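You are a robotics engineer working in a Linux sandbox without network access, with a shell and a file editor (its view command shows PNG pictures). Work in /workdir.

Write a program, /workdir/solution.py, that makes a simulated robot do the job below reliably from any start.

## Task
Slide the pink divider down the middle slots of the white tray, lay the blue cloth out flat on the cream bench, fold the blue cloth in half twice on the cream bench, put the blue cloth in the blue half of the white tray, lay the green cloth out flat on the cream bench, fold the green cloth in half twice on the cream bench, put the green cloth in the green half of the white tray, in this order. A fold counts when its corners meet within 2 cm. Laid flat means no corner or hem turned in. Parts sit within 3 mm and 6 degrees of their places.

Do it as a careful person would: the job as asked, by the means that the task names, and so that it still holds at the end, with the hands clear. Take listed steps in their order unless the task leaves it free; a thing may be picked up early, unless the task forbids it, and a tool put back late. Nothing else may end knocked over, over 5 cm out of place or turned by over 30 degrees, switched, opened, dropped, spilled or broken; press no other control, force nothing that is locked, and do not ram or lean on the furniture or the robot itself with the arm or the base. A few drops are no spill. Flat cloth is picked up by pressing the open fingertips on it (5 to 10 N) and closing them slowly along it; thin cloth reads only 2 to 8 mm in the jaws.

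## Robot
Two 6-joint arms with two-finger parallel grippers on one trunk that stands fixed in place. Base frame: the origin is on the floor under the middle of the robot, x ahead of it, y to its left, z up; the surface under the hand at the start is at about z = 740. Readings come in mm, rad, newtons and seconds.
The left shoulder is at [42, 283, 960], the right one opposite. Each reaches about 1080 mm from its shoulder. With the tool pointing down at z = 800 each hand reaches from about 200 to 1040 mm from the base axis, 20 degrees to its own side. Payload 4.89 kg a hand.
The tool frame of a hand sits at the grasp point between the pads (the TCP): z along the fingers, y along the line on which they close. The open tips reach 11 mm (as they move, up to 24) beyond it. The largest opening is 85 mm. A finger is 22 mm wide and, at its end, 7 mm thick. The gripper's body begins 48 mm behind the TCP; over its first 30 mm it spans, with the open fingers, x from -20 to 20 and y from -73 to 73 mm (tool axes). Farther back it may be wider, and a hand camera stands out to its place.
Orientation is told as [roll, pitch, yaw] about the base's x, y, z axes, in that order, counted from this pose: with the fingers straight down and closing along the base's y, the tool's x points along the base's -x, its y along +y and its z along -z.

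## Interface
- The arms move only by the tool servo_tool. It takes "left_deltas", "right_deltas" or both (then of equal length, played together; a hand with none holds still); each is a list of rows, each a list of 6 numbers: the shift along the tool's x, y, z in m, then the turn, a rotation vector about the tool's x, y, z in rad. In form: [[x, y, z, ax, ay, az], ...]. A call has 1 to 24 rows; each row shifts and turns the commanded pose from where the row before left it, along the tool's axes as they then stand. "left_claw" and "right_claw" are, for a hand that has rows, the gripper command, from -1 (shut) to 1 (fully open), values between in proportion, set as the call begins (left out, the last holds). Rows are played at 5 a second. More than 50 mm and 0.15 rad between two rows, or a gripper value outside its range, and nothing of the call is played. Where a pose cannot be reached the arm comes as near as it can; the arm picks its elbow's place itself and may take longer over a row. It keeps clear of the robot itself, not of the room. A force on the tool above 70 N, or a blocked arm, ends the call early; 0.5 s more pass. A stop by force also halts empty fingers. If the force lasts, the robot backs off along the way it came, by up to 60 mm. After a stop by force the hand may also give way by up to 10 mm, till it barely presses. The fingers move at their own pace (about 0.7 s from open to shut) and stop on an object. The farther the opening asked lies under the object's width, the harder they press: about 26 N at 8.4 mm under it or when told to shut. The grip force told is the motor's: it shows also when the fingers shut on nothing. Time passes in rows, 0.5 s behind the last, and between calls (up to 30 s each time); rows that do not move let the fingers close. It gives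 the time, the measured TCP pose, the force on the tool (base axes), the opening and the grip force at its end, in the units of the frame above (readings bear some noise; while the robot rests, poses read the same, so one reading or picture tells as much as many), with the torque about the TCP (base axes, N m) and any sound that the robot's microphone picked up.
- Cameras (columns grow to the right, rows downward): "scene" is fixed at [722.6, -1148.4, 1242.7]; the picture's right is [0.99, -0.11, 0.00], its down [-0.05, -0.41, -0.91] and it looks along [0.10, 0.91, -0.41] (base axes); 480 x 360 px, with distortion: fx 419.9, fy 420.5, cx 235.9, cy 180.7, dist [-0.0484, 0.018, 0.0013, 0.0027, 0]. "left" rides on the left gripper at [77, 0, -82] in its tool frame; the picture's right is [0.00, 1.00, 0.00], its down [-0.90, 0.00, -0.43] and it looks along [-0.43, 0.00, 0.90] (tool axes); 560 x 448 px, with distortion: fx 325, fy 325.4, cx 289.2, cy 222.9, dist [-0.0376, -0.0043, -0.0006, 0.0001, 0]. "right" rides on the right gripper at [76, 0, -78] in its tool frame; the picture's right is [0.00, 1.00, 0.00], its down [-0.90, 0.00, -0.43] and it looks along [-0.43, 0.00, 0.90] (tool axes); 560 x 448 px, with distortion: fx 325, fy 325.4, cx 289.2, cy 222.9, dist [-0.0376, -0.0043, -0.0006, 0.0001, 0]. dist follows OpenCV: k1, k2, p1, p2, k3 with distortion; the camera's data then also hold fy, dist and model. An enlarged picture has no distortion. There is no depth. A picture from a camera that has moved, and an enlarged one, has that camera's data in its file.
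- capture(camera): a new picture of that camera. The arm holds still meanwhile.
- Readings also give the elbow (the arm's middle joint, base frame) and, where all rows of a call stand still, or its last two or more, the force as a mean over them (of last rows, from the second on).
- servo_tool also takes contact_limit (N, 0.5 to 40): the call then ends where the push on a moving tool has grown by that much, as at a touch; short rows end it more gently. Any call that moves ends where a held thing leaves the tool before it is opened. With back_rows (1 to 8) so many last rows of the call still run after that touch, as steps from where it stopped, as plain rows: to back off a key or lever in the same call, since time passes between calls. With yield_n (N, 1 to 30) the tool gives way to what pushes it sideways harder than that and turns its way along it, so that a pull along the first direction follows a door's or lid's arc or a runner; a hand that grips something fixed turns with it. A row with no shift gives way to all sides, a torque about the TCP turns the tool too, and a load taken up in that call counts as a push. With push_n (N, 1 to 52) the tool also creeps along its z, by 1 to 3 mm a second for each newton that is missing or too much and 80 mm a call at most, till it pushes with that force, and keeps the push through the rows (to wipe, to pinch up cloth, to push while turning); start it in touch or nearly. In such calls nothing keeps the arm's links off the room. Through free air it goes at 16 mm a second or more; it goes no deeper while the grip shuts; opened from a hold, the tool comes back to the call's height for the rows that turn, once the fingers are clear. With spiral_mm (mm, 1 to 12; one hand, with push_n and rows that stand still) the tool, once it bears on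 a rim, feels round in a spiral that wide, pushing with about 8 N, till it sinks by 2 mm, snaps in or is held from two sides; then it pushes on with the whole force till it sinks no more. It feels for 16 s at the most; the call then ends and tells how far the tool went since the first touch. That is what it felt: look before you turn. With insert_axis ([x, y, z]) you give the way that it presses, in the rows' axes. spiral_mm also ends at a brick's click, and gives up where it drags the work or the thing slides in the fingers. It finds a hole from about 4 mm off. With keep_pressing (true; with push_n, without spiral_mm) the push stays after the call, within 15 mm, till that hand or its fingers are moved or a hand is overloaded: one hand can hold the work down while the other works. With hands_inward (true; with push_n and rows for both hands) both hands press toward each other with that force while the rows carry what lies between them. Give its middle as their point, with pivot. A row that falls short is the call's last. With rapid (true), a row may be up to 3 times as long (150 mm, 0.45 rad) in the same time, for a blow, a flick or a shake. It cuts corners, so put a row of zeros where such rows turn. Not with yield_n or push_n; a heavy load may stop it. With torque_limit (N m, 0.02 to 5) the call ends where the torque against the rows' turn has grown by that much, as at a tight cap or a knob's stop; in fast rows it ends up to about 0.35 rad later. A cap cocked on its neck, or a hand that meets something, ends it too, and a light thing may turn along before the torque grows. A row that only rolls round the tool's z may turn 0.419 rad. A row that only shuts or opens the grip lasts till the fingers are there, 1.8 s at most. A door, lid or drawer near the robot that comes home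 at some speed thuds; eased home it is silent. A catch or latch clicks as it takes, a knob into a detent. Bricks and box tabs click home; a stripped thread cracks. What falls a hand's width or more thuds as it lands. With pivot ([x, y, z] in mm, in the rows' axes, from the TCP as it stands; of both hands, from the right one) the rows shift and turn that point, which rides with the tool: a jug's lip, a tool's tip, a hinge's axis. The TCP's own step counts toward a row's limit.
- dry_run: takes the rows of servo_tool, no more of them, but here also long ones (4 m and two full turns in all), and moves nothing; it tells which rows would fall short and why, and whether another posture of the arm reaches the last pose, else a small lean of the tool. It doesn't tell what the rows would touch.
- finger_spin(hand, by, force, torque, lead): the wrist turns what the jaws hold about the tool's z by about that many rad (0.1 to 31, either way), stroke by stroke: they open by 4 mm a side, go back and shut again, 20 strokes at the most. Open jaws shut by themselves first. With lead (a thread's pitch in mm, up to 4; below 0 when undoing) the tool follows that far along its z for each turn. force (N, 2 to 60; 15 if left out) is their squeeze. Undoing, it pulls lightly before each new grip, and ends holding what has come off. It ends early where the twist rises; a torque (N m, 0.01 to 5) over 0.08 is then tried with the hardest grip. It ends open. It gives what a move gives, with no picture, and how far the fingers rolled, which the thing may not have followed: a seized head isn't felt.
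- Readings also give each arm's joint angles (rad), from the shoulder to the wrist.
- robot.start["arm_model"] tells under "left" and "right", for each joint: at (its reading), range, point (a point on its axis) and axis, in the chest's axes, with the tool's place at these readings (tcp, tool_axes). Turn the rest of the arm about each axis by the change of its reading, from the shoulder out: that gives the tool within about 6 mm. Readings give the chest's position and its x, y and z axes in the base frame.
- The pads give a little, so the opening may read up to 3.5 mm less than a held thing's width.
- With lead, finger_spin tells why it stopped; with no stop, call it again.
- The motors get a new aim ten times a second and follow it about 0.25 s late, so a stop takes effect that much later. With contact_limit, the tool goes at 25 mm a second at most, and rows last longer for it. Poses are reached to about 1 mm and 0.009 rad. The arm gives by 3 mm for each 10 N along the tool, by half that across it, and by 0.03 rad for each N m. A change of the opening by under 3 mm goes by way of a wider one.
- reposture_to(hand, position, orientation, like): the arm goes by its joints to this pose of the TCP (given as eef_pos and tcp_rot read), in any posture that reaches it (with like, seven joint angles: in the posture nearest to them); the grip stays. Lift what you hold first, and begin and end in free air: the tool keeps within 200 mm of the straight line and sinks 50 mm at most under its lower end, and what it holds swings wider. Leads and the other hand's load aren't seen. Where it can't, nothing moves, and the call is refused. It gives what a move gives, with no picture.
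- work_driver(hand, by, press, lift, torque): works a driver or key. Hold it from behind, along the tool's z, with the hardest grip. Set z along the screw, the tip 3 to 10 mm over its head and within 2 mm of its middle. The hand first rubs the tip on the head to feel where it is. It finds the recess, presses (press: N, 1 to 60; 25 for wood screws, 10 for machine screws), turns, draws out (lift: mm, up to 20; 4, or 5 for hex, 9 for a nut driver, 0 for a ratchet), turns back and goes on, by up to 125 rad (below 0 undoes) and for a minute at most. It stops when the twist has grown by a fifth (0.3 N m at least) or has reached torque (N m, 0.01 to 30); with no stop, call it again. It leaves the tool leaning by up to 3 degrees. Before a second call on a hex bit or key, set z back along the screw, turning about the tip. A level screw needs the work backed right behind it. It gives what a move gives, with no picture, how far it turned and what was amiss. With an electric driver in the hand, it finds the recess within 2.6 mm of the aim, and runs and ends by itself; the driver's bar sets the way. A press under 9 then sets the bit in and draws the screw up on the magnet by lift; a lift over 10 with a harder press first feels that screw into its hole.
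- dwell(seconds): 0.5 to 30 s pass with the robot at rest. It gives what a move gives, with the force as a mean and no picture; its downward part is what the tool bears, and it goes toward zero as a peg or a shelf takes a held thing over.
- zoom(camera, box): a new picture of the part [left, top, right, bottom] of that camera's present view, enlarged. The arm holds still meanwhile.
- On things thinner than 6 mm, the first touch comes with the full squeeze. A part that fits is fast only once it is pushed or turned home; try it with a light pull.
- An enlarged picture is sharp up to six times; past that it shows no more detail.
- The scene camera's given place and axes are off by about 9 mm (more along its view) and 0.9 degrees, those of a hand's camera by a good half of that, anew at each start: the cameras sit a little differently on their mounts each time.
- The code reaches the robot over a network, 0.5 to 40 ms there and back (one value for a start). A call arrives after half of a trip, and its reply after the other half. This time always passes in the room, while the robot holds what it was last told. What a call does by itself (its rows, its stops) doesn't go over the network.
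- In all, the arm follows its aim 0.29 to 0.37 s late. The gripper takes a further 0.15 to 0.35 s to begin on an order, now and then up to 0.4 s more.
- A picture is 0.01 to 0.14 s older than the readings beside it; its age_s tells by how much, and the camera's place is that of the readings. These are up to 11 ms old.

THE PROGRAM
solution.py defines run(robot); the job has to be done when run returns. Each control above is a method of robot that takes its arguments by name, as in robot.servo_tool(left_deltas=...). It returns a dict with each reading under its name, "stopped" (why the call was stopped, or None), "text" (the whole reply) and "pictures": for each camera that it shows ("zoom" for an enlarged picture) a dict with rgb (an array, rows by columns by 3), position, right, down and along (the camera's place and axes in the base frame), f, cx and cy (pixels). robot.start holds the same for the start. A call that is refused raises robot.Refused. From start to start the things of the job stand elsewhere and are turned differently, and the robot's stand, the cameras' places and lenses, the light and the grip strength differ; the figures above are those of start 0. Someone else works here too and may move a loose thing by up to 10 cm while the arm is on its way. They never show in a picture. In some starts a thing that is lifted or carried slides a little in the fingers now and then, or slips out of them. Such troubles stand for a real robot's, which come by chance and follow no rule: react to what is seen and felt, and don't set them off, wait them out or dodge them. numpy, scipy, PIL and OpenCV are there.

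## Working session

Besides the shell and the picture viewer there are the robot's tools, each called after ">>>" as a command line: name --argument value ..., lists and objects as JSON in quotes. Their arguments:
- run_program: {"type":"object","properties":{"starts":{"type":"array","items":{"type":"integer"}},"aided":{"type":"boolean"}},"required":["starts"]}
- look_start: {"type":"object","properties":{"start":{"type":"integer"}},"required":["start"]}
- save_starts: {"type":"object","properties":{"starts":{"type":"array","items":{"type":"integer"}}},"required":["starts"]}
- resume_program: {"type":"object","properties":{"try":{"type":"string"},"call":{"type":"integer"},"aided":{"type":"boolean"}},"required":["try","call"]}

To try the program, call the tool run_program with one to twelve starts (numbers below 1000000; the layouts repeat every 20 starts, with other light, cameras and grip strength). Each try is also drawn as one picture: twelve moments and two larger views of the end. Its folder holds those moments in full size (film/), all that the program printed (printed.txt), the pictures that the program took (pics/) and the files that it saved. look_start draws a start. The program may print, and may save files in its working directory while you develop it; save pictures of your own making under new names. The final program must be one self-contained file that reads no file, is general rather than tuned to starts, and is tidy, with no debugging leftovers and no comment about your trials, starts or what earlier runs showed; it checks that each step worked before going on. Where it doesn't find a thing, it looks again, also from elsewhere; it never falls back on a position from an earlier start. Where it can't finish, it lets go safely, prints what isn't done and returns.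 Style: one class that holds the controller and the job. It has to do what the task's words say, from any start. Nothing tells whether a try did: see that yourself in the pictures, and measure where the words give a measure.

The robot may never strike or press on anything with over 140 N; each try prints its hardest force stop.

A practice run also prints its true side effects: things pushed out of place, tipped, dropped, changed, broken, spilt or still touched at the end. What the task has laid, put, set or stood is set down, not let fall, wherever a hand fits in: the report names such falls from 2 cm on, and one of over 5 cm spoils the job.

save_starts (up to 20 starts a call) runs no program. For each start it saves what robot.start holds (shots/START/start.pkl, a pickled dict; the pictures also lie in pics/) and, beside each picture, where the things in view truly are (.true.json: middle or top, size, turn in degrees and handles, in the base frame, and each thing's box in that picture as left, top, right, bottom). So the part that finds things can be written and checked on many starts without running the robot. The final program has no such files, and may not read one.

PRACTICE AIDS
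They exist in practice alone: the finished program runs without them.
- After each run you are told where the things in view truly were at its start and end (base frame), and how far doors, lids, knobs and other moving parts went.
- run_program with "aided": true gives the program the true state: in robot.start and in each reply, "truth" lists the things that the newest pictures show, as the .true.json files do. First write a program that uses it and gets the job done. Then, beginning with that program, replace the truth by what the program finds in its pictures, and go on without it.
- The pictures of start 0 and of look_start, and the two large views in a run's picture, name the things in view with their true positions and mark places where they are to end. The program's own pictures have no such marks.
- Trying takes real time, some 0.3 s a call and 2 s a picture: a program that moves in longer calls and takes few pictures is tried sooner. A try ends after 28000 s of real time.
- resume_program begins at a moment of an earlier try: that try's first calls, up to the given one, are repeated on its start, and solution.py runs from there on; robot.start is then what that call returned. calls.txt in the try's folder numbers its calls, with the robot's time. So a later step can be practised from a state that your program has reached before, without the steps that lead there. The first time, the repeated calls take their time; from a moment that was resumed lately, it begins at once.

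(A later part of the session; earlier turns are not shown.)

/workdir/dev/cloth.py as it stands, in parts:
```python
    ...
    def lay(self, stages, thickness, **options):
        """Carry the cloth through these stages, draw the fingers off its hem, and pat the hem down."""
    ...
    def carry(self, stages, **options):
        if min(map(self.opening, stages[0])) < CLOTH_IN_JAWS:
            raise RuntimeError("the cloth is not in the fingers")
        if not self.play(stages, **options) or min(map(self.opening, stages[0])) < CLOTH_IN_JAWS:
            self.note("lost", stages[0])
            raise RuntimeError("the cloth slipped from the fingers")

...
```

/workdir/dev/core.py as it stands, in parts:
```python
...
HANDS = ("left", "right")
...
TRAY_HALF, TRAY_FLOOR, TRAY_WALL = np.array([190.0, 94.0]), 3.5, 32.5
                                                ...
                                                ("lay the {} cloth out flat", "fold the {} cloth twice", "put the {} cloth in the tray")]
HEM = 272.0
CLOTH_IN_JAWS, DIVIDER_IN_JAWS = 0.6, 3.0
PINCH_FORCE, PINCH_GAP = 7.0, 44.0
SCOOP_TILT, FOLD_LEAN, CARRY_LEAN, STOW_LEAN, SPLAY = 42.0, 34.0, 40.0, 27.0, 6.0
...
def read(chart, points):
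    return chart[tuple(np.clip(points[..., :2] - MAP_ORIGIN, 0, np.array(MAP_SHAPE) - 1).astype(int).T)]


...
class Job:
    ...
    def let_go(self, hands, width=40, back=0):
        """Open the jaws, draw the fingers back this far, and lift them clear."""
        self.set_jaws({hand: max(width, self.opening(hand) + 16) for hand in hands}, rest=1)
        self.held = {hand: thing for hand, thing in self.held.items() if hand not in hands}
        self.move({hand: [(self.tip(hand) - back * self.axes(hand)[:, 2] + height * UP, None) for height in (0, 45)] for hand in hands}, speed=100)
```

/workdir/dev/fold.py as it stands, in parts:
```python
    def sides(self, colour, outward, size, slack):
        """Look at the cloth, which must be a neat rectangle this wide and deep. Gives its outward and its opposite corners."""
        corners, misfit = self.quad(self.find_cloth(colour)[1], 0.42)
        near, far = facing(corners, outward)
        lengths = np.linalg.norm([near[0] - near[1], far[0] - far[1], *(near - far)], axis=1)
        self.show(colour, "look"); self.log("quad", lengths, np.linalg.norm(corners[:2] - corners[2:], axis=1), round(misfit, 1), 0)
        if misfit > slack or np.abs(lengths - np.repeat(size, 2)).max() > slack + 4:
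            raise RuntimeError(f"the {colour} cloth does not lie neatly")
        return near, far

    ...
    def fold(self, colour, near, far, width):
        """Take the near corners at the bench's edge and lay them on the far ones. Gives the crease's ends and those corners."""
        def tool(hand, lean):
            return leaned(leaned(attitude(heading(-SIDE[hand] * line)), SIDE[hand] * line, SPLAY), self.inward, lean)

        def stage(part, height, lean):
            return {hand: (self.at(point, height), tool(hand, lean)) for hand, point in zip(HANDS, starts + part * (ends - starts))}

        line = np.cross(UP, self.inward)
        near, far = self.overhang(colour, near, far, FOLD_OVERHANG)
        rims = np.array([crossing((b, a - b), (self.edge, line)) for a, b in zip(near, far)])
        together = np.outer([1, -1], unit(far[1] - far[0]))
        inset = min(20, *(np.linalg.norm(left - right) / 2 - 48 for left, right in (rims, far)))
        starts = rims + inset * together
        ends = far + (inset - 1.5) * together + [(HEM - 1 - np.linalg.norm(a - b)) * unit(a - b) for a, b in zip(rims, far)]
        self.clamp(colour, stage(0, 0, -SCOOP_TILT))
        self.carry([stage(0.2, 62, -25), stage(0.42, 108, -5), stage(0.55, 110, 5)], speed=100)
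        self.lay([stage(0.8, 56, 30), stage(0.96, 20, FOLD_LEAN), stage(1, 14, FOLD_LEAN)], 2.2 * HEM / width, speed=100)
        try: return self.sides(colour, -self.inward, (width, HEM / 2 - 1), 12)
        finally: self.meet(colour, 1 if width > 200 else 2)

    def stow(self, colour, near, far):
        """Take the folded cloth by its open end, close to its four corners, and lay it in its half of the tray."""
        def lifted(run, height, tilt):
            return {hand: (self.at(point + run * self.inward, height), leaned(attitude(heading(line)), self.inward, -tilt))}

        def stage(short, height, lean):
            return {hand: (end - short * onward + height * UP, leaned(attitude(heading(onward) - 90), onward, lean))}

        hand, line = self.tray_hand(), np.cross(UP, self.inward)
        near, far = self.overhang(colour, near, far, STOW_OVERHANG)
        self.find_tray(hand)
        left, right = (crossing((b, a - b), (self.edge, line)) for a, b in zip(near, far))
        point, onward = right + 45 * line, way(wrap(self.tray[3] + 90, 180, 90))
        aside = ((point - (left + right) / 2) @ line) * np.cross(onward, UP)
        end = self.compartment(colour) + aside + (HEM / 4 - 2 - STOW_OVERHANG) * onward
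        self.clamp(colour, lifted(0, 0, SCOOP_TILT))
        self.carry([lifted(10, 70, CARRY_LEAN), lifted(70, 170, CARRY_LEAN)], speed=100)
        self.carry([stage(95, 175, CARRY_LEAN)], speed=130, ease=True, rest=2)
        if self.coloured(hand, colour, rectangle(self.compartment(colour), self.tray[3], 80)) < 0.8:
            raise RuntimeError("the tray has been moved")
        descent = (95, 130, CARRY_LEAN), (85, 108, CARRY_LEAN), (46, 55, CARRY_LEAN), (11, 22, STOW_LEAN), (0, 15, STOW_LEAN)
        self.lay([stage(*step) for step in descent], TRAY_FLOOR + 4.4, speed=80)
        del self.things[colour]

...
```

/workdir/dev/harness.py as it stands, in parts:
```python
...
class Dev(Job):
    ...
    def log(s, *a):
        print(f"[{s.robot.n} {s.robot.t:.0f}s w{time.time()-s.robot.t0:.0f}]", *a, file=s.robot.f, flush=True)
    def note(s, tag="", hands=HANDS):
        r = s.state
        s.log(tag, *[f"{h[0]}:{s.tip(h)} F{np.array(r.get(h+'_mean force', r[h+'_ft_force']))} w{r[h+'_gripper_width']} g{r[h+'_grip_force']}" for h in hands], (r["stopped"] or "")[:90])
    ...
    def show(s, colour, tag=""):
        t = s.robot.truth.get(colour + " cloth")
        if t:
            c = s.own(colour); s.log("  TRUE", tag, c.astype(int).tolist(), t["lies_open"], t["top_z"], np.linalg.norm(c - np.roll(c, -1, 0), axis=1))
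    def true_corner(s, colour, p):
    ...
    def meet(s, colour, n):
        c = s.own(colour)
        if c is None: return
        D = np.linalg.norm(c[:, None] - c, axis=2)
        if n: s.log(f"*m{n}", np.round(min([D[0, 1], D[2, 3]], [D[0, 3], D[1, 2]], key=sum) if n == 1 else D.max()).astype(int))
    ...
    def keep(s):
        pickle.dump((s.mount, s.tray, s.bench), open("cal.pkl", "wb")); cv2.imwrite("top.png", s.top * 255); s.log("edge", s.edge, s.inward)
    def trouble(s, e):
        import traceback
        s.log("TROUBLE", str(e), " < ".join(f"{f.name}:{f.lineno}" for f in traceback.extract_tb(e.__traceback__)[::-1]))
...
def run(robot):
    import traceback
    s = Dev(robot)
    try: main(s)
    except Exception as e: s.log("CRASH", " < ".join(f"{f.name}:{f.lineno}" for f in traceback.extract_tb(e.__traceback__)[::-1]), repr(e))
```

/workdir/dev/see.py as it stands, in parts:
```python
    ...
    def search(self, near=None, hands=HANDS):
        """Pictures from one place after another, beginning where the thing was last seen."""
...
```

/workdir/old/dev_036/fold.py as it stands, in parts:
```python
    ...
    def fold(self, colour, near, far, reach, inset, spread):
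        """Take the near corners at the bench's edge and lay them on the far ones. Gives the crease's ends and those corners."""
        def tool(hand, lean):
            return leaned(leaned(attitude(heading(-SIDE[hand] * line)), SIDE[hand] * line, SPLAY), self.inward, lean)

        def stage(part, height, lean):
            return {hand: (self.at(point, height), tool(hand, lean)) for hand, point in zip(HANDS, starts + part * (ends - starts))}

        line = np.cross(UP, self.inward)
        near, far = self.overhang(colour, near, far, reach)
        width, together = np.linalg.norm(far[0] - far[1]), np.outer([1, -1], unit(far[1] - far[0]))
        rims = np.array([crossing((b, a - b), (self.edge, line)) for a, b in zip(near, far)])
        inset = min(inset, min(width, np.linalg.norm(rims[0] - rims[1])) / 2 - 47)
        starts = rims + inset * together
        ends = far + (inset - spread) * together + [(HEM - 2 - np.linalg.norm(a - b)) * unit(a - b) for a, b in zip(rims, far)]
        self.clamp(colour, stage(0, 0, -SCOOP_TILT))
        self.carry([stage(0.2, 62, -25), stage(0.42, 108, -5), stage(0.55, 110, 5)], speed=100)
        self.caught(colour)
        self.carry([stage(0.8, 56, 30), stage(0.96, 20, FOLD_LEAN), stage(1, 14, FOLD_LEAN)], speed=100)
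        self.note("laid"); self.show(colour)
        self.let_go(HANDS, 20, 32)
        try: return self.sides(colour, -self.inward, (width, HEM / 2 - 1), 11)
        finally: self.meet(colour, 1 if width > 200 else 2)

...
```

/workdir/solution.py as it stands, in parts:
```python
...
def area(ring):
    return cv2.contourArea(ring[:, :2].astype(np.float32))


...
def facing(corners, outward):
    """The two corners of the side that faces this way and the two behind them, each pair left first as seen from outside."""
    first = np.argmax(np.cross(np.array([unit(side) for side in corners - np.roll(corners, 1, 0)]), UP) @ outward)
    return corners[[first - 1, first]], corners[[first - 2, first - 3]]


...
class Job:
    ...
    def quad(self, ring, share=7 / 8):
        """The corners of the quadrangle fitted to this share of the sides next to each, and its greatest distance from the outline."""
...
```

View /workdir/view/s.png

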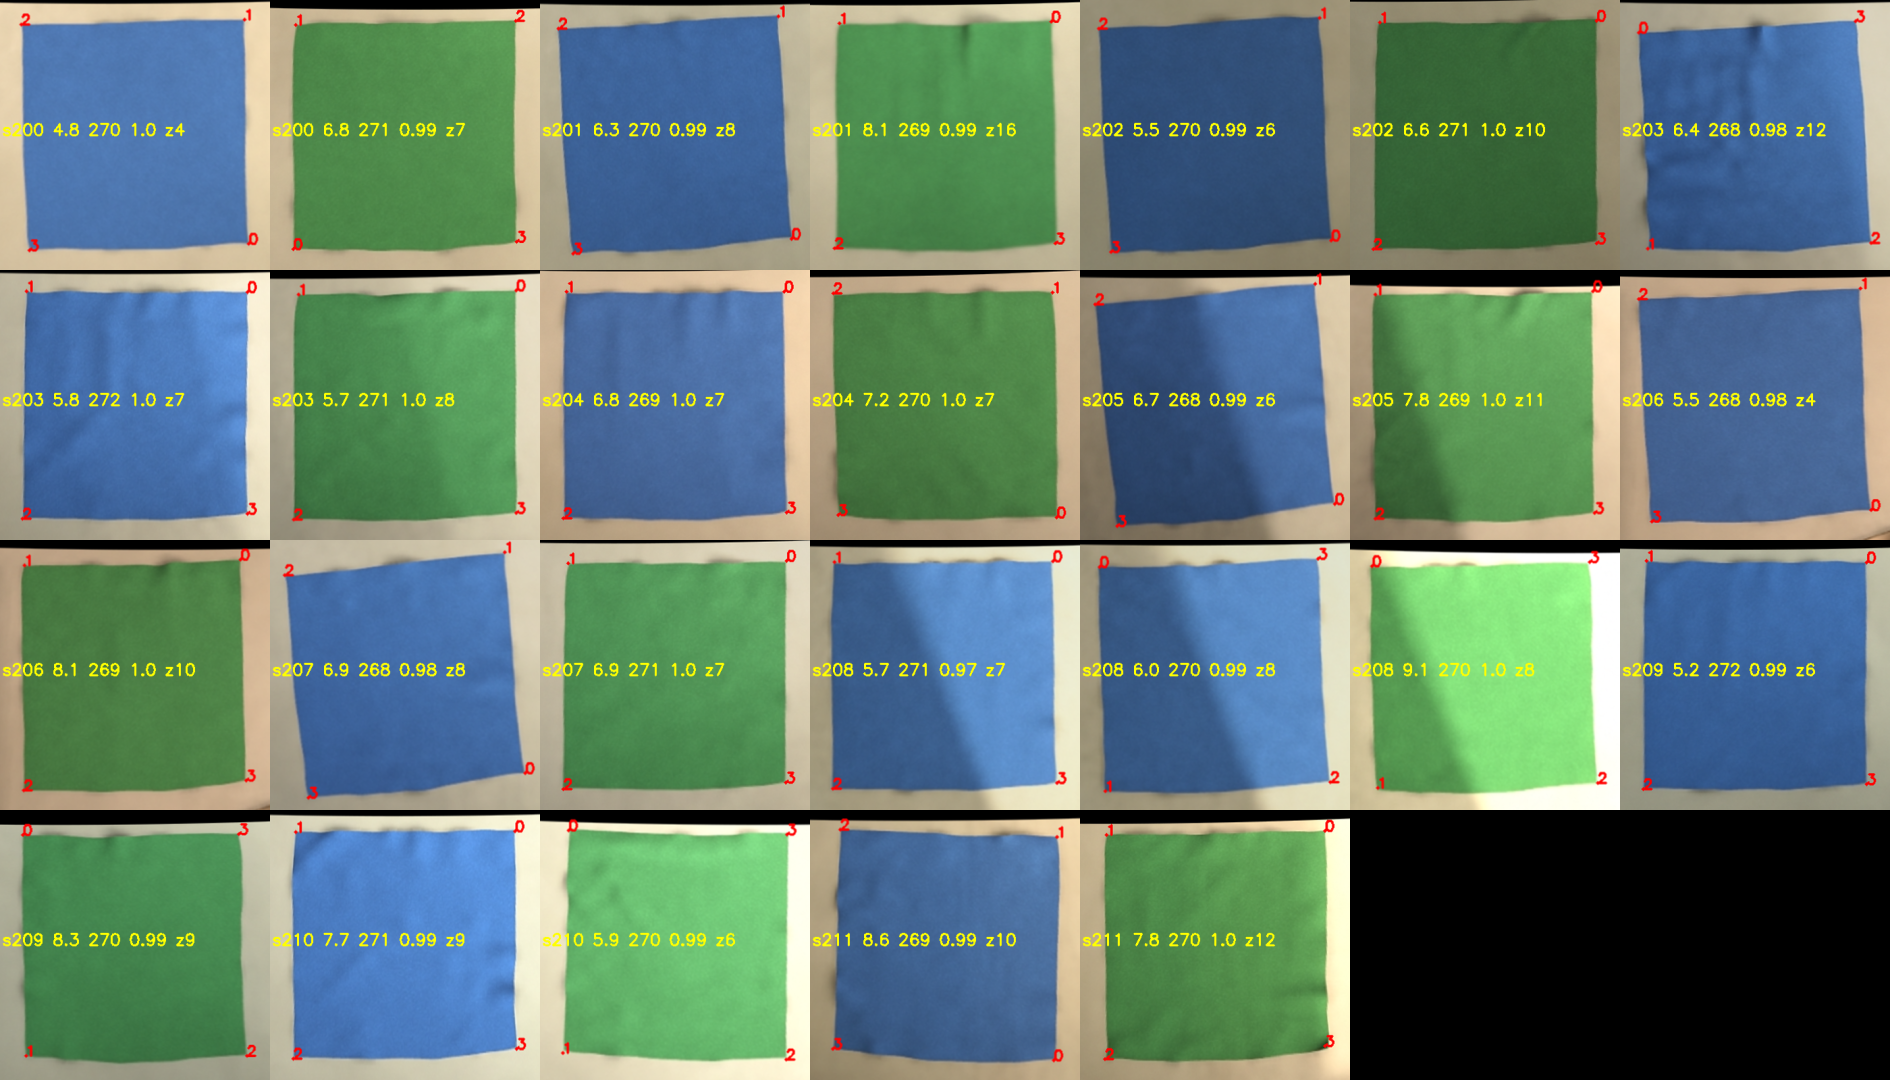

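```bash
cd /workdir/dev; python3 layers.py '052_*' v
```

```text
200 [10  5  3 -9 -7 -2] [ 7 -1 -3 -8 -6  0] [ 7  3 -4 -8 -5  3] [ 7  3 -4 -8 -6  2]
200 [-4 -3 -6 -6 -2 -3] [ -5  -8 -12  -6  -2  -1] [-5 -3 -9 -5 -2  2] [-5 -3 -9 -5 -2  2]
201 [ 4  4 -2 -8 -9  2] [ 2  1 -4 -7 -7  5] [ 3  2 -4 -6 -6  6] [ 3  2 -4 -6 -6  6]
201 [-7  0 -1  0 -5 -7] [-8 -3 -4 -1 -5 -7] [-5 -2 -3  1 -1 -3] [-5 -2 -3  1 -1 -3]
202 [ 5  6 -2 -4 -6 -1] [ 3  2 -6 -5 -8  0] [ 4  4 -5 -5 -8  1] [ 4  4 -5 -5 -8  1]
202 [-5  3 -7 -5 -9 -5] [ -7  -3 -12  -5  -9  -4] [ -5   0 -12  -4  -6  -1] [ -5   0 -12  -4  -6  -1]
203 [ 2 -8 -8 -9 -2 -5] [ -5 -12 -14  -7   0  -3] [  1  -5 -11  -5   1   1] [  1  -5 -11  -5   1   1]
203 [ -8  -2 -12  -1  -5  -2] [ -9  -8 -16  -3  -5  -3] [ -5  -1 -12  -2  -3   0] [ -5  -1 -12  -2  -3   0]
204 [-2  1 -3 -1 -2 -1] [-6 -4 -8 -3 -4 -3] [ 0  1 -7 -2 -2  0] [ 0  1 -7 -2 -2  0]
204 [ 2  1 -6  3 -2  5] [  0  -2 -10   3  -2   5] [ 2  0 -5  3 -1  6] [ 2  0 -5  3 -1  6]
205 [ 6  2  0 -6 -2  3] [ 3 -2 -3 -6 -2  3] [ 2 -1 -2 -5 -3  3] [ 1 -1 -3 -5 -3  2]
205 [  0  -4 -11  -4  -3  -3] [ -3 -11 -16  -4  -2  -2] [ -2  -8 -18  -3   1   3] [ -2  -8 -18  -3   1   3]
206 [ 2  3  0 -2 -6  0] [ 1  0 -3 -1 -5  1] [ 2  2 -2 -2 -6  2] [ 2  2 -2 -2 -6  2]
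206 [ -1  -8 -13 -13  -1  -6] [ -1 -11 -15 -14  -2  -7] [ -2 -14 -23 -11   2   2] [ -2 -14 -23 -11   2   2]
207 [  6   9  -2  -3 -10  -3] [  3   2  -7  -3 -10  -2] [ 6  5 -6 -4 -9 -1] [ 6  5 -6 -4 -9 -1]
207 [-6 -2 -9 -4 -5 -7] [ -6  -3 -11  -4  -5  -8] [-2  1 -8 -1 -1 -2] [-2  1 -8 -1 -1 -2]
208 [ 0 -3 -4 -1 -4 -1] [ 0 -4 -4  0 -3  0] [-2 -3 -6  0 -2  2] [-2 -3 -6  0 -2  2]
208 [ 2  2  2  1 -2  1] [ 1  0 -6  1 -2  1] [ 1  0 -3  3  1  6] [ 1  0 -3  3  1  6]
209 [-2 -5 -9 -1  0  0] [ -4  -7 -12  -1   0   0] [-11 -15 -22   4   8   8] [-11 -15 -22   5   8   9]
209 [-1  5  7  2 -6  4] [-2  2  3  3 -2 10] [ 0  2  2  3  0 13] [-1  1  1  3  0 13]
210 [-3  1 -3 -5 -8 -6] [-7 -4 -8 -5 -8 -6] [-6 -5 -8 -1 -2 -1] [-6 -5 -8 -1 -2 -1]
210 [-1 -4 -3  1 -6 -2] [-2 -7 -8  1 -5 -1] [ 2 -4 -9  1 -3  3] [ 2 -4 -9  0 -4  2]
211 [  5   0  -2  -9 -16  -6] [  3  -5 -11  -9 -14  -3] [ -4 -12 -16  -6  -6   5] [ -3 -11 -15  -5  -6   4]
211 [ -5  -1  -7 -11 -14  -7] [ -7  -4  -9  -8 -10  -4] [ -6  -5 -11  -9  -9  -1] [ -6  -5 -11  -9  -9  -1]
fold1 (x,out)x2  [  -5.    -2.8   -3.8   -0.7    0.  -135.6] [4.4 4.2 4.2 3.4 0.  2.7]
fold2 pre        [-0.2 -0.2 -4.5 -4.  -5.5 -2.1] [4.4 4.2 4.7 4.3 4.  3.7]
fold2            [-0.   0.1 -4.1 -4.  -5.5 -2.2] [4.5 4.2 4.8 4.2 3.9 3.5]
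edge             [-2.1 -4.2 -8.7 -3.8 -4.9 -1.2] [4.7 4.3 4.7 4.  3.5 4.1]
held             [ 1.1  2.3 -0.5 -1.1 -1.   3.9] [3.9 3.5 4.6 5.1 5.3 4.5]
tray pre         [-1.  -2.4 -8.5 -2.7 -2.6  2.4] [4.2 5.3 6.2 3.9 3.8 3.5]
tray             [-1.1 -2.4 -8.5 -2.6 -2.7  2.2] [4.2 5.2 6.  3.9 3.9 3.6]
```

```bash
cd /workdir/dev; cat > depth.py <<'E'
import sys,re,glob,numpy as np
np.set_printoptions(precision=0,suppress=True,linewidth=220)
R={1:[],2:[]}
for d in sorted(sum((glob.glob(f"/workdir/runs/{a}") for a in sys.argv[1:]),[])):
    L=open(d+"/log.txt").read().split("\n")
    for i,l in enumerate(L):
        m=re.search(r"\*m([12]) (.*)",l)
        if m and "quad" in L[i-1]:
            q=re.search(r"quad \[(.*?)\] \[(.*?)\] (\S+)",L[i-1]); ln=np.array(q.group(1).split(),float)
            R[int(m.group(1))].append((max(map(int,re.findall(r"\d+",m.group(2)))),d.split("/")[-1],ln,np.array(q.group(2).split(),float),q.group(3)))
for k in R:
    A=np.array([r[2] for r in R[k] if r[0]<=20]); print(k,len(A),A.mean(0),A.std(0),A.min(0),A.max(0), max(float(r[4]) for r in R[k] if r[0]<=20))
    for r in sorted(R[k],key=lambda r:-r[0])[:12]: print("  ",*r)
E
python3 depth.py '052_*' '036_*' '035_*' '034_*'
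```

```text
1 72 [277. 225. 178. 134.] [ 3. 63. 63.  2.] [272. 132. 130. 124.] [283. 274. 271. 137.] 8.8
   22 052_start210 [281. 270. 133. 136.] [305. 308.] 5.4
   21 052_start211 [279. 268. 132. 133.] [306. 302.] 4.4
   19 035_start2 [276. 136. 268. 134.] [303. 304.] 3.1
   18 036_start123 [275. 267. 130. 135.] [302. 302.] 3.0
   18 052_start204 [276. 270. 133. 133.] [303. 303.] 5.5
   17 035_start11 [273. 136. 265. 132.] [299. 302.] 3.2
   17 036_start4 [275. 270. 134. 132.] [302. 304.] 5.6
   16 036_start12 [272. 272. 132. 134.] [304. 302.] 3.6
   16 036_start18 [274. 274. 135. 131.] [302. 306.] 8.8
   16 052_start209 [276. 271. 134. 136.] [304. 306.] 4.0
   15 036_start7 [276. 273. 133. 134.] [305. 306.] 3.5
   15 052_start211 [283. 269. 132. 134.] [305. 308.] 4.1
2 69 [139. 136. 136. 134.] [2. 2. 3. 4.] [134. 129. 123. 122.] [145. 142. 141. 139.] 6.4
   22 035_start1 [138. 135. 136. 135.] [185. 199.] 5.3
   22 035_start3 [146. 132. 134. 131.] [185. 199.] 4.3
   20 036_start6 [137. 136. 139. 134.] [189. 196.] 2.1
   17 036_start4 [137. 134. 136. 137.] [194. 192.] 3.1
   16 052_start211 [137. 134. 136. 136.] [187. 197.] 4.1
   15 036_start18 [138. 133. 140. 133.] [192. 192.] 6.4
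   15 052_start206 [141. 138. 139. 135.] [189. 201.] 3.7
   14 052_start203 [140. 138. 137. 136.] [193. 196.] 3.4
   14 052_start207 [140. 135. 138. 137.] [190. 198.] 5.5
   14 052_start211 [141. 135. 134. 135.] [188. 198.] 4.5
   13 052_start200 [139. 135. 138. 129.] [184. 198.] 6.3
   13 052_start201 [134. 136. 134. 132.] [181. 197.] 3.7
```

```bash
cd /workdir/dev; cat > build.py <<'E'
import re
parts = [open(f"/workdir/old/dev_052/{n}.py").read().strip("\n") for n in "core see div cloth flat fold".split()]
s = "\n\n".join(parts) + "\n"
def sub(a, b):
    global s
    assert s.count(a) == 1, (s.count(a), a); s = s.replace(a, b)
sub('''        try: return self.sides(colour, -self.inward, (width, HEM / 2 - 1), 12)
        finally: self.meet(colour, 1 if width > 200 else 2)
''', '''        return self.sides(colour, -self.inward, (width + 2, HEM / 2 - 4), 10)
''')
s = re.sub(r"^ *(if attempt: )?self\.(log|note|show|trouble|keep|variant|pre)\(.*\n|^ *self\.dbg.*\n", "", s, flags=re.M)
s = re.sub(r"^    def lay\(.*?(?=^    def )", "", s, flags=re.S | re.M)
sub('''        self.lay([stage(0.8, 56, 30), stage(0.96, 20, FOLD_LEAN), stage(1, 14, FOLD_LEAN)], 2.2 * HEM / width, speed=100)
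''', '''        self.carry([stage(0.8, 56, 30), stage(0.96, 20, FOLD_LEAN), stage(1, 14, FOLD_LEAN)], speed=100)
        self.let_go(HANDS, 20, 32)
''')
sub('''        self.lay([stage(*step) for step in descent], TRAY_FLOOR + 4.4, speed=80)
''', '''        self.carry([stage(*step) for step in descent], speed=80)
        self.let_go([hand], 20, 32)
''')
sub("(inset - 1.5) * together + [(HEM - 1 - ", "(inset - width / 90) * together + [(HEM - CREASE - ")
sub("HEM = 272.0\n", "HEM, CREASE = 272.0, 6.0\n")
sub("> slack + 4:", "> slack + 2:")
sub("self.tray[3], 80)) < 0.8:", "self.tray[3], 80)) < 0.82:")
open("/workdir/dev/final.py", "w").write(s)
E
python3 build.py; python3 -m py_compile final.py; wc final.py; python3 -m pyflakes final.py; python3 -m black --version; python3 -V; awk 'length>130{n++} length>120{m++} END{print n, m}' final.py; grep -n -E "self\.(log|note|show|meet|caught|scene|col\b)" final.py; awk 'length>130{print NR": "length}' final.py | tr '\n' ' '
```

```text
 1134  7772 63708 final.py
Python 3.13.15
29 64
30: 137 178: 133 179: 131 231: 132 298: 147 495: 143 515: 155 542: 138 558: 157 561: 140 569: 135 572: 135 614: 137 635: 145 667: 131 728: 158 778: 153 863: 150 897: 142 946: 133 948: 138 960: 131 977: 134 997: 131 999: 144 1012: 133 1033: 132 1041: 136 1097: 133 
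python3.13: No module named pyflakes
python3.13: No module named black
```

```bash
cd /workdir/dev; cat > wrapper.py <<'E'


def _wrap():
    def flatten(s, colour):
        s.col = colour; s.log("*" + colour); r = Job.flatten(s, colour); t = s.robot.truth.get(colour + " cloth"); s.log("*open", t and t["lies_open"]); return r
    def flat_corners(s, ring):
        s.show(s.col, "look"); c, misfit = s.quad(ring)
        s.log("quad", np.linalg.norm(c - np.roll(c, 1, 0), axis=1), np.linalg.norm(c[:2] - c[2:], axis=1), round(misfit, 1), round(np.sqrt(area(ring))))
        return Job.flat_corners(s, ring)
    def drape(s, *a):
        s.log("drape"); return Job.drape(s, *a)
    def shake_out(s, *a):
        s.log("*shake"); return Job.shake_out(s, *a)
    def survey(s):
        Job.survey(s); s.keep()
    def sides(s, colour, outward, size, slack):
        try: return Job.sides(s, colour, outward, size, slack)
        finally:
            c, misfit = s.quad(s.things[colour], 0.42); near, far = facing(c, outward); s.show(colour, "look")
            s.log("quad", np.linalg.norm([near[0] - near[1], far[0] - far[1], *(near - far)], axis=1), np.linalg.norm(c[:2] - c[2:], axis=1), round(misfit, 1), 0)
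            if slack < 15: s.meet(colour, 1 if size[0] > 200 else 2)
    def clamp(s, colour, grips):
        Job.clamp(s, colour, grips); s.note("pinched", grips)
    def let_go(s, hands, width=40, back=0):
        if back == 32: s.show(s.col)
        Job.let_go(s, hands, width, back)
    def inspect(s, colour):
        r = Job.inspect(s, colour); s.show(colour, "look"); s.meet(colour, 2); s.log("*seen", 1.0 * r[1], 0, r[1]); return r
    def put_down(s):
        import sys
        if sys.exc_info()[1]: s.trouble(sys.exc_info()[1])
        Job.put_down(s)
    def take_divider(s, *a):
        s.log("*take"); return Job.take_divider(s, *a)
    for k, v in list(locals().items()): setattr(Dev, k, v)
_wrap()
def main(s):
    s.run()
E
cat > mk2.sh <<'E'
#!/bin/bash
cd /workdir; cat dev/final.py dev/harness.py dev/wrapper.py $1 > solution.py; python3 -m py_compile solution.py; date
E
chmod +x mk2.sh; awk 'length>120{print NR": "$0}' final.py
```

```text
30:                                                 ("lay the {} cloth out flat", "fold the {} cloth twice", "put the {} cloth in the tray")]
117:     """The two corners of the side that faces this way and the two behind them, each pair left first as seen from outside."""
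178:         centres = np.vstack([np.linspace(wrist, knee - 20 * link, 4), np.linspace(knee, end, 4)[1:], np.linspace(end, elbow, 8)[1:]])
179:         balls = np.vstack([np.c_[tip + HAND_BALLS[:, :3] @ axes.T, HAND_BALLS[:, 3]], np.c_[centres, np.full(len(centres), 49.0)]])
205:                 poses[hand].append((before[0] if point is None else np.array(point, float), before[1] if axes is None else axes))
231:             if margins.min() < min(2.0, margins[0] - 2) or np.abs(np.unwrap(rolls, period=360)).max() > max(172, abs(rolls[0]) + 1):
237:         if not all(self.clearance(stage) > 6 and all(self.reaches(*item) for item in stage.items()) for stage in stages):
239:         return not self.fault(self.tracks({hand: [stage[hand] for stage in stages] for hand in stages[0]}, start=stages[0]))
255:         rows = {hand: [np.r_[a.T @ (q - p - TIP * (b - a)[:, 2]) / 1000, Rotation.from_matrix(a.T @ b).as_rotvec()].tolist()
256:                        for (p, a), (q, b) in zip(track, track[1:])] + [[0.0] * 6] * rest for hand, track in tracks.items()}
298:         self.move({hand: [(self.tip(hand) - back * self.axes(hand)[:, 2] + height * UP, None) for height in (0, 45)] for hand in hands}, speed=100)
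366:         spots = [(630, -260, 0), (630, 220, 0), (700, -30, 60), (800, -450, 40), (800, 400, -40), (520, -250, 0), (520, 250, 0)]
384:                     return np.r_[blue[0] + between / 2, self.bench + TRAY_FLOOR, wrap(green[2], 90, heading(between)), 97, 80, 80]
412:         slope = 4 * np.gradient(map_coordinates(pale, [probes[..., 1], probes[..., 0]], order=3, mode="nearest"), axis=1)
428:             misses = [((self.project(pic, points) - uv) * normals).sum(1)[good] for pic, (uv, normals, good) in zip(pics, edges)]
447:             views = [(OTHER[near], 400, 80 * SIDE[near], 25), (OTHER[near], 300, 0, 30), (OTHER[near], 330, 130 * SIDE[near], 30),
463:         close = (self.watch(hand, self.tray, distance, wrap(self.tray[3] + 90, 180, -60 * SIDE[hand])) for distance in (300, 470))
487:         """A point on the bench's front edge and the way inward: the step from floor to bench on which the pictures agree."""
492:             points = (self.at([0, 0]) + offsets[:, None, None] * way(turn) + runs[:, None] * way(turn + 90)).reshape(-1, 3)
495:                 a, b, c, d = (map_coordinates(red, self.project(pic, points + side * way(turn)).T[::-1], order=1) for side in (-10, -3, 3, 10))
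509:         room = minimum_filter1d(depths(self.top > self.obstacles(name), cv2.DIST_C), 2 * (half_width - half_depth) + 1, axis=1)
515:         pics = [self.watch(hand, spot, 470) for hand, spot in (("right", (620, -130)), ("right", (540, -130)), ("left", (540, 200)), ("left", (730, 220)))]
537:         return np.c_[np.interp(marks, run, ring[:, 0]), np.interp(marks, run, ring[:, 1]), np.full(len(marks), self.bench)]
542:         return np.log(map_coordinates(cv2.GaussianBlur(pic["rgb"].sum(2, np.float32), (0, 0), 0.8), [v, u], order=1, mode="nearest") + 10)
545:         """The way a hem runs from the point of the outline that is most square, sharp, smooth and flush with the bench."""
558:             near, far = (self.shade(pic, [point + run * edge + side * np.cross(edge, UP) for run in range(5, 36, 3) for side, edge in ((out, a), (-out, b))])
560:             ruffle = self.shade(pic, [point + u * a + v * b for u in range(6, 30, 3) for v in range(6, 42 - u, 3)]).std()
561:             flaws = np.array([(angle - 87) / (10 if angle > 87 else 14), np.clip(blunt - 2, 0, 6) / 2, max(side[2] for side in sides) / 0.8,
569:         return np.sort((ring[:, :2] @ np.array([unit(box[k] - box[k - 1]) + unit(box[k] - box[k - 3]) for k in range(4)]).T).argmax(0))
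572:         """The corners of the quadrangle fitted to this share of the sides next to each, and its greatest distance from the outline."""
578:         corners = np.array([crossing(*(fit_line(ring.take(mark + run, 0, mode="wrap")) for run in (runs[k], -runs[k - 1])))
605:         """Whether the cloth still lies where it was last seen. In doubt it is looked at from above, and the hands come back."""
613:         mask = colour_mask(cv2.resize(pic["rgb"], None, fx=2, fy=2, interpolation=cv2.INTER_CUBIC), "pink").astype(np.uint8)
614:         contours = cv2.findContours(cv2.morphologyEx(mask, cv2.MORPH_OPEN, np.ones((3, 3))), cv2.RETR_EXTERNAL, cv2.CHAIN_APPROX_NONE)[0]
625:         """Fit the divider's pose to its silhouettes; slack is the leeway along (mm) and about (degrees) its own axes."""
635:             misses = [(self.project(pic, corners) @ directions.T).max(0) - reach - values[6] for pic, (directions, reach) in zip(pics, extremes)]
654:             lying = self.fit_divider(pics, self.at(middle, 4), spin(UP, turn) @ spin([1, 0, 0], 90), [30, 30, 10, 15, 5, 15])
667:         for hand, flip, turn, pitch, lean in product(HANDS, (0, 180), (0, 180), (0, 15, -15, 28, -28, 40, -40), (0, 3, -3, 6, -6)):
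709:         centre, axes, misfit = self.fit_divider([pic], tip + tool @ hold[0], tool @ hold[1], [10, 0.3, 10, 0.1, 10, 0.3])
711:         slipped = np.linalg.norm(seen[0] - hold[0]) > 2.2 or Rotation.from_matrix(hold[1].T @ seen[1]).magnitude() > 0.016
728:         steps = [[pose(TRAY_WALL + 20, -2, 5), pose(TRAY_WALL + 5, -2, 5)], [pose(TRAY_WALL - 9, -2, 5)], [pose(TRAY_WALL - 9, 2, 5), pose(TRAY_WALL - 9, 2)]]
778:         if self.travel({giver: (spot + given @ [-offset, 0, 6], given), taker: (point - 70 * tool[:, 2], tool)}, jaws={taker: 36}, speed=150, ease=True):
790:         return (np.abs(miss) < [9, 3.5, 26]).all() and abs(wrap(heading(axes[:, 0]) - heading(seat_axes[:, 0]), 180)) < 2
852:         """Pinch the cloth here, let it hang, and draw it out along the bench. Gives the way to the corner that hung lowest."""
863:         self.carry([{hand: self.hoisted(hand, middle + run * onward, height, tool)} for run, height in ((-150, 310), (90, 60), (140, 15))], speed=180)
888:             on_cloth = read(chart, points + (gap / 2 + 3) * across + 0.5) & read(chart, points - (gap / 2 + 3) * across + 0.5)
897:         steps = np.vstack([np.linspace(a, b, 1 + int(abs(b[3] - a[3]) // 10), endpoint=False) for a, b in zip(marks, marks[1:])] + marks[-1:])
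915:         self.move({hand: [(self.at(point, sunk), axes) for point, axes in poses[1:]]}, speed=SLIDE_SPEED, push_n=SLIDE_FORCE)
940:         """Pin one side of the cloth, slide the rest over the bench's edge so that its folds drop open, and draw it back."""
946:         room, bar = depths(self.obstacles(colour) == 0), pinned + np.outer(np.linspace(-HEM, HEM, 15) / 2, np.cross(UP, self.inward))
948:         path = [(self.detour(colour, middle, spot), 0), (spot, 0)] + [(spot + (d - depth) * self.inward, turn) for d in (depth, 30, back)]
960:         return corners if misfit < 11 and np.ptp(sides) < 15 and np.ptp(diagonals) < 15 and area(ring) > 0.965 * HEM ** 2 else None
977:                 self.drape(colour, ring, way(wrap(cv2.minAreaRect(ring[:, :2].astype(np.float32))[2], 90, heading(self.inward) - 90)))
981:         """Look at the cloth, which must be a neat rectangle this wide and deep. Gives its outward and its opposite corners."""
997:             middle, outward = (near + far).mean(0) / 2, unit((near - far).sum(0) + np.cross(UP, (near + far)[0] - (near + far)[1]))
999:             if np.abs((self.edge - near) @ self.inward - reach).max() < 5 + 2 * attempt and abs(turn) < 4 and abs((place - middle) @ line) < 25:
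1012:         return {hand: (self.at(point, height) - out * self.inward + axes @ [0, np.sign(axes[2, 1]) * gap / 2, shortening(gap)], axes)
1028:         """Take the near corners at the bench's edge and lay them on the far ones. Gives the crease's ends and those corners."""
1033:             return {hand: (self.at(point, height), tool(hand, lean)) for hand, point in zip(HANDS, starts + part * (ends - starts))}
1041:         ends = far + (inset - width / 90) * together + [(HEM - CREASE - np.linalg.norm(a - b)) * unit(a - b) for a, b in zip(rims, far)]
1051:             return {hand: (self.at(point + run * self.inward, height), leaned(attitude(heading(line)), self.inward, -tilt))}
1068:         descent = (95, 130, CARRY_LEAN), (85, 108, CARRY_LEAN), (46, 55, CARRY_LEAN), (11, 22, STOW_LEAN), (0, 15, STOW_LEAN)
1074:         """Look at the cloth's half of the tray. Gives a map of the cloth, and whether it lies smoothly within the half."""
1097:                 self.alone({hand: (self.work_spot(self.held[hand]) + 75 * UP, attitude(heading(-self.axes(hand)[:, 0])))}, speed=120)
```

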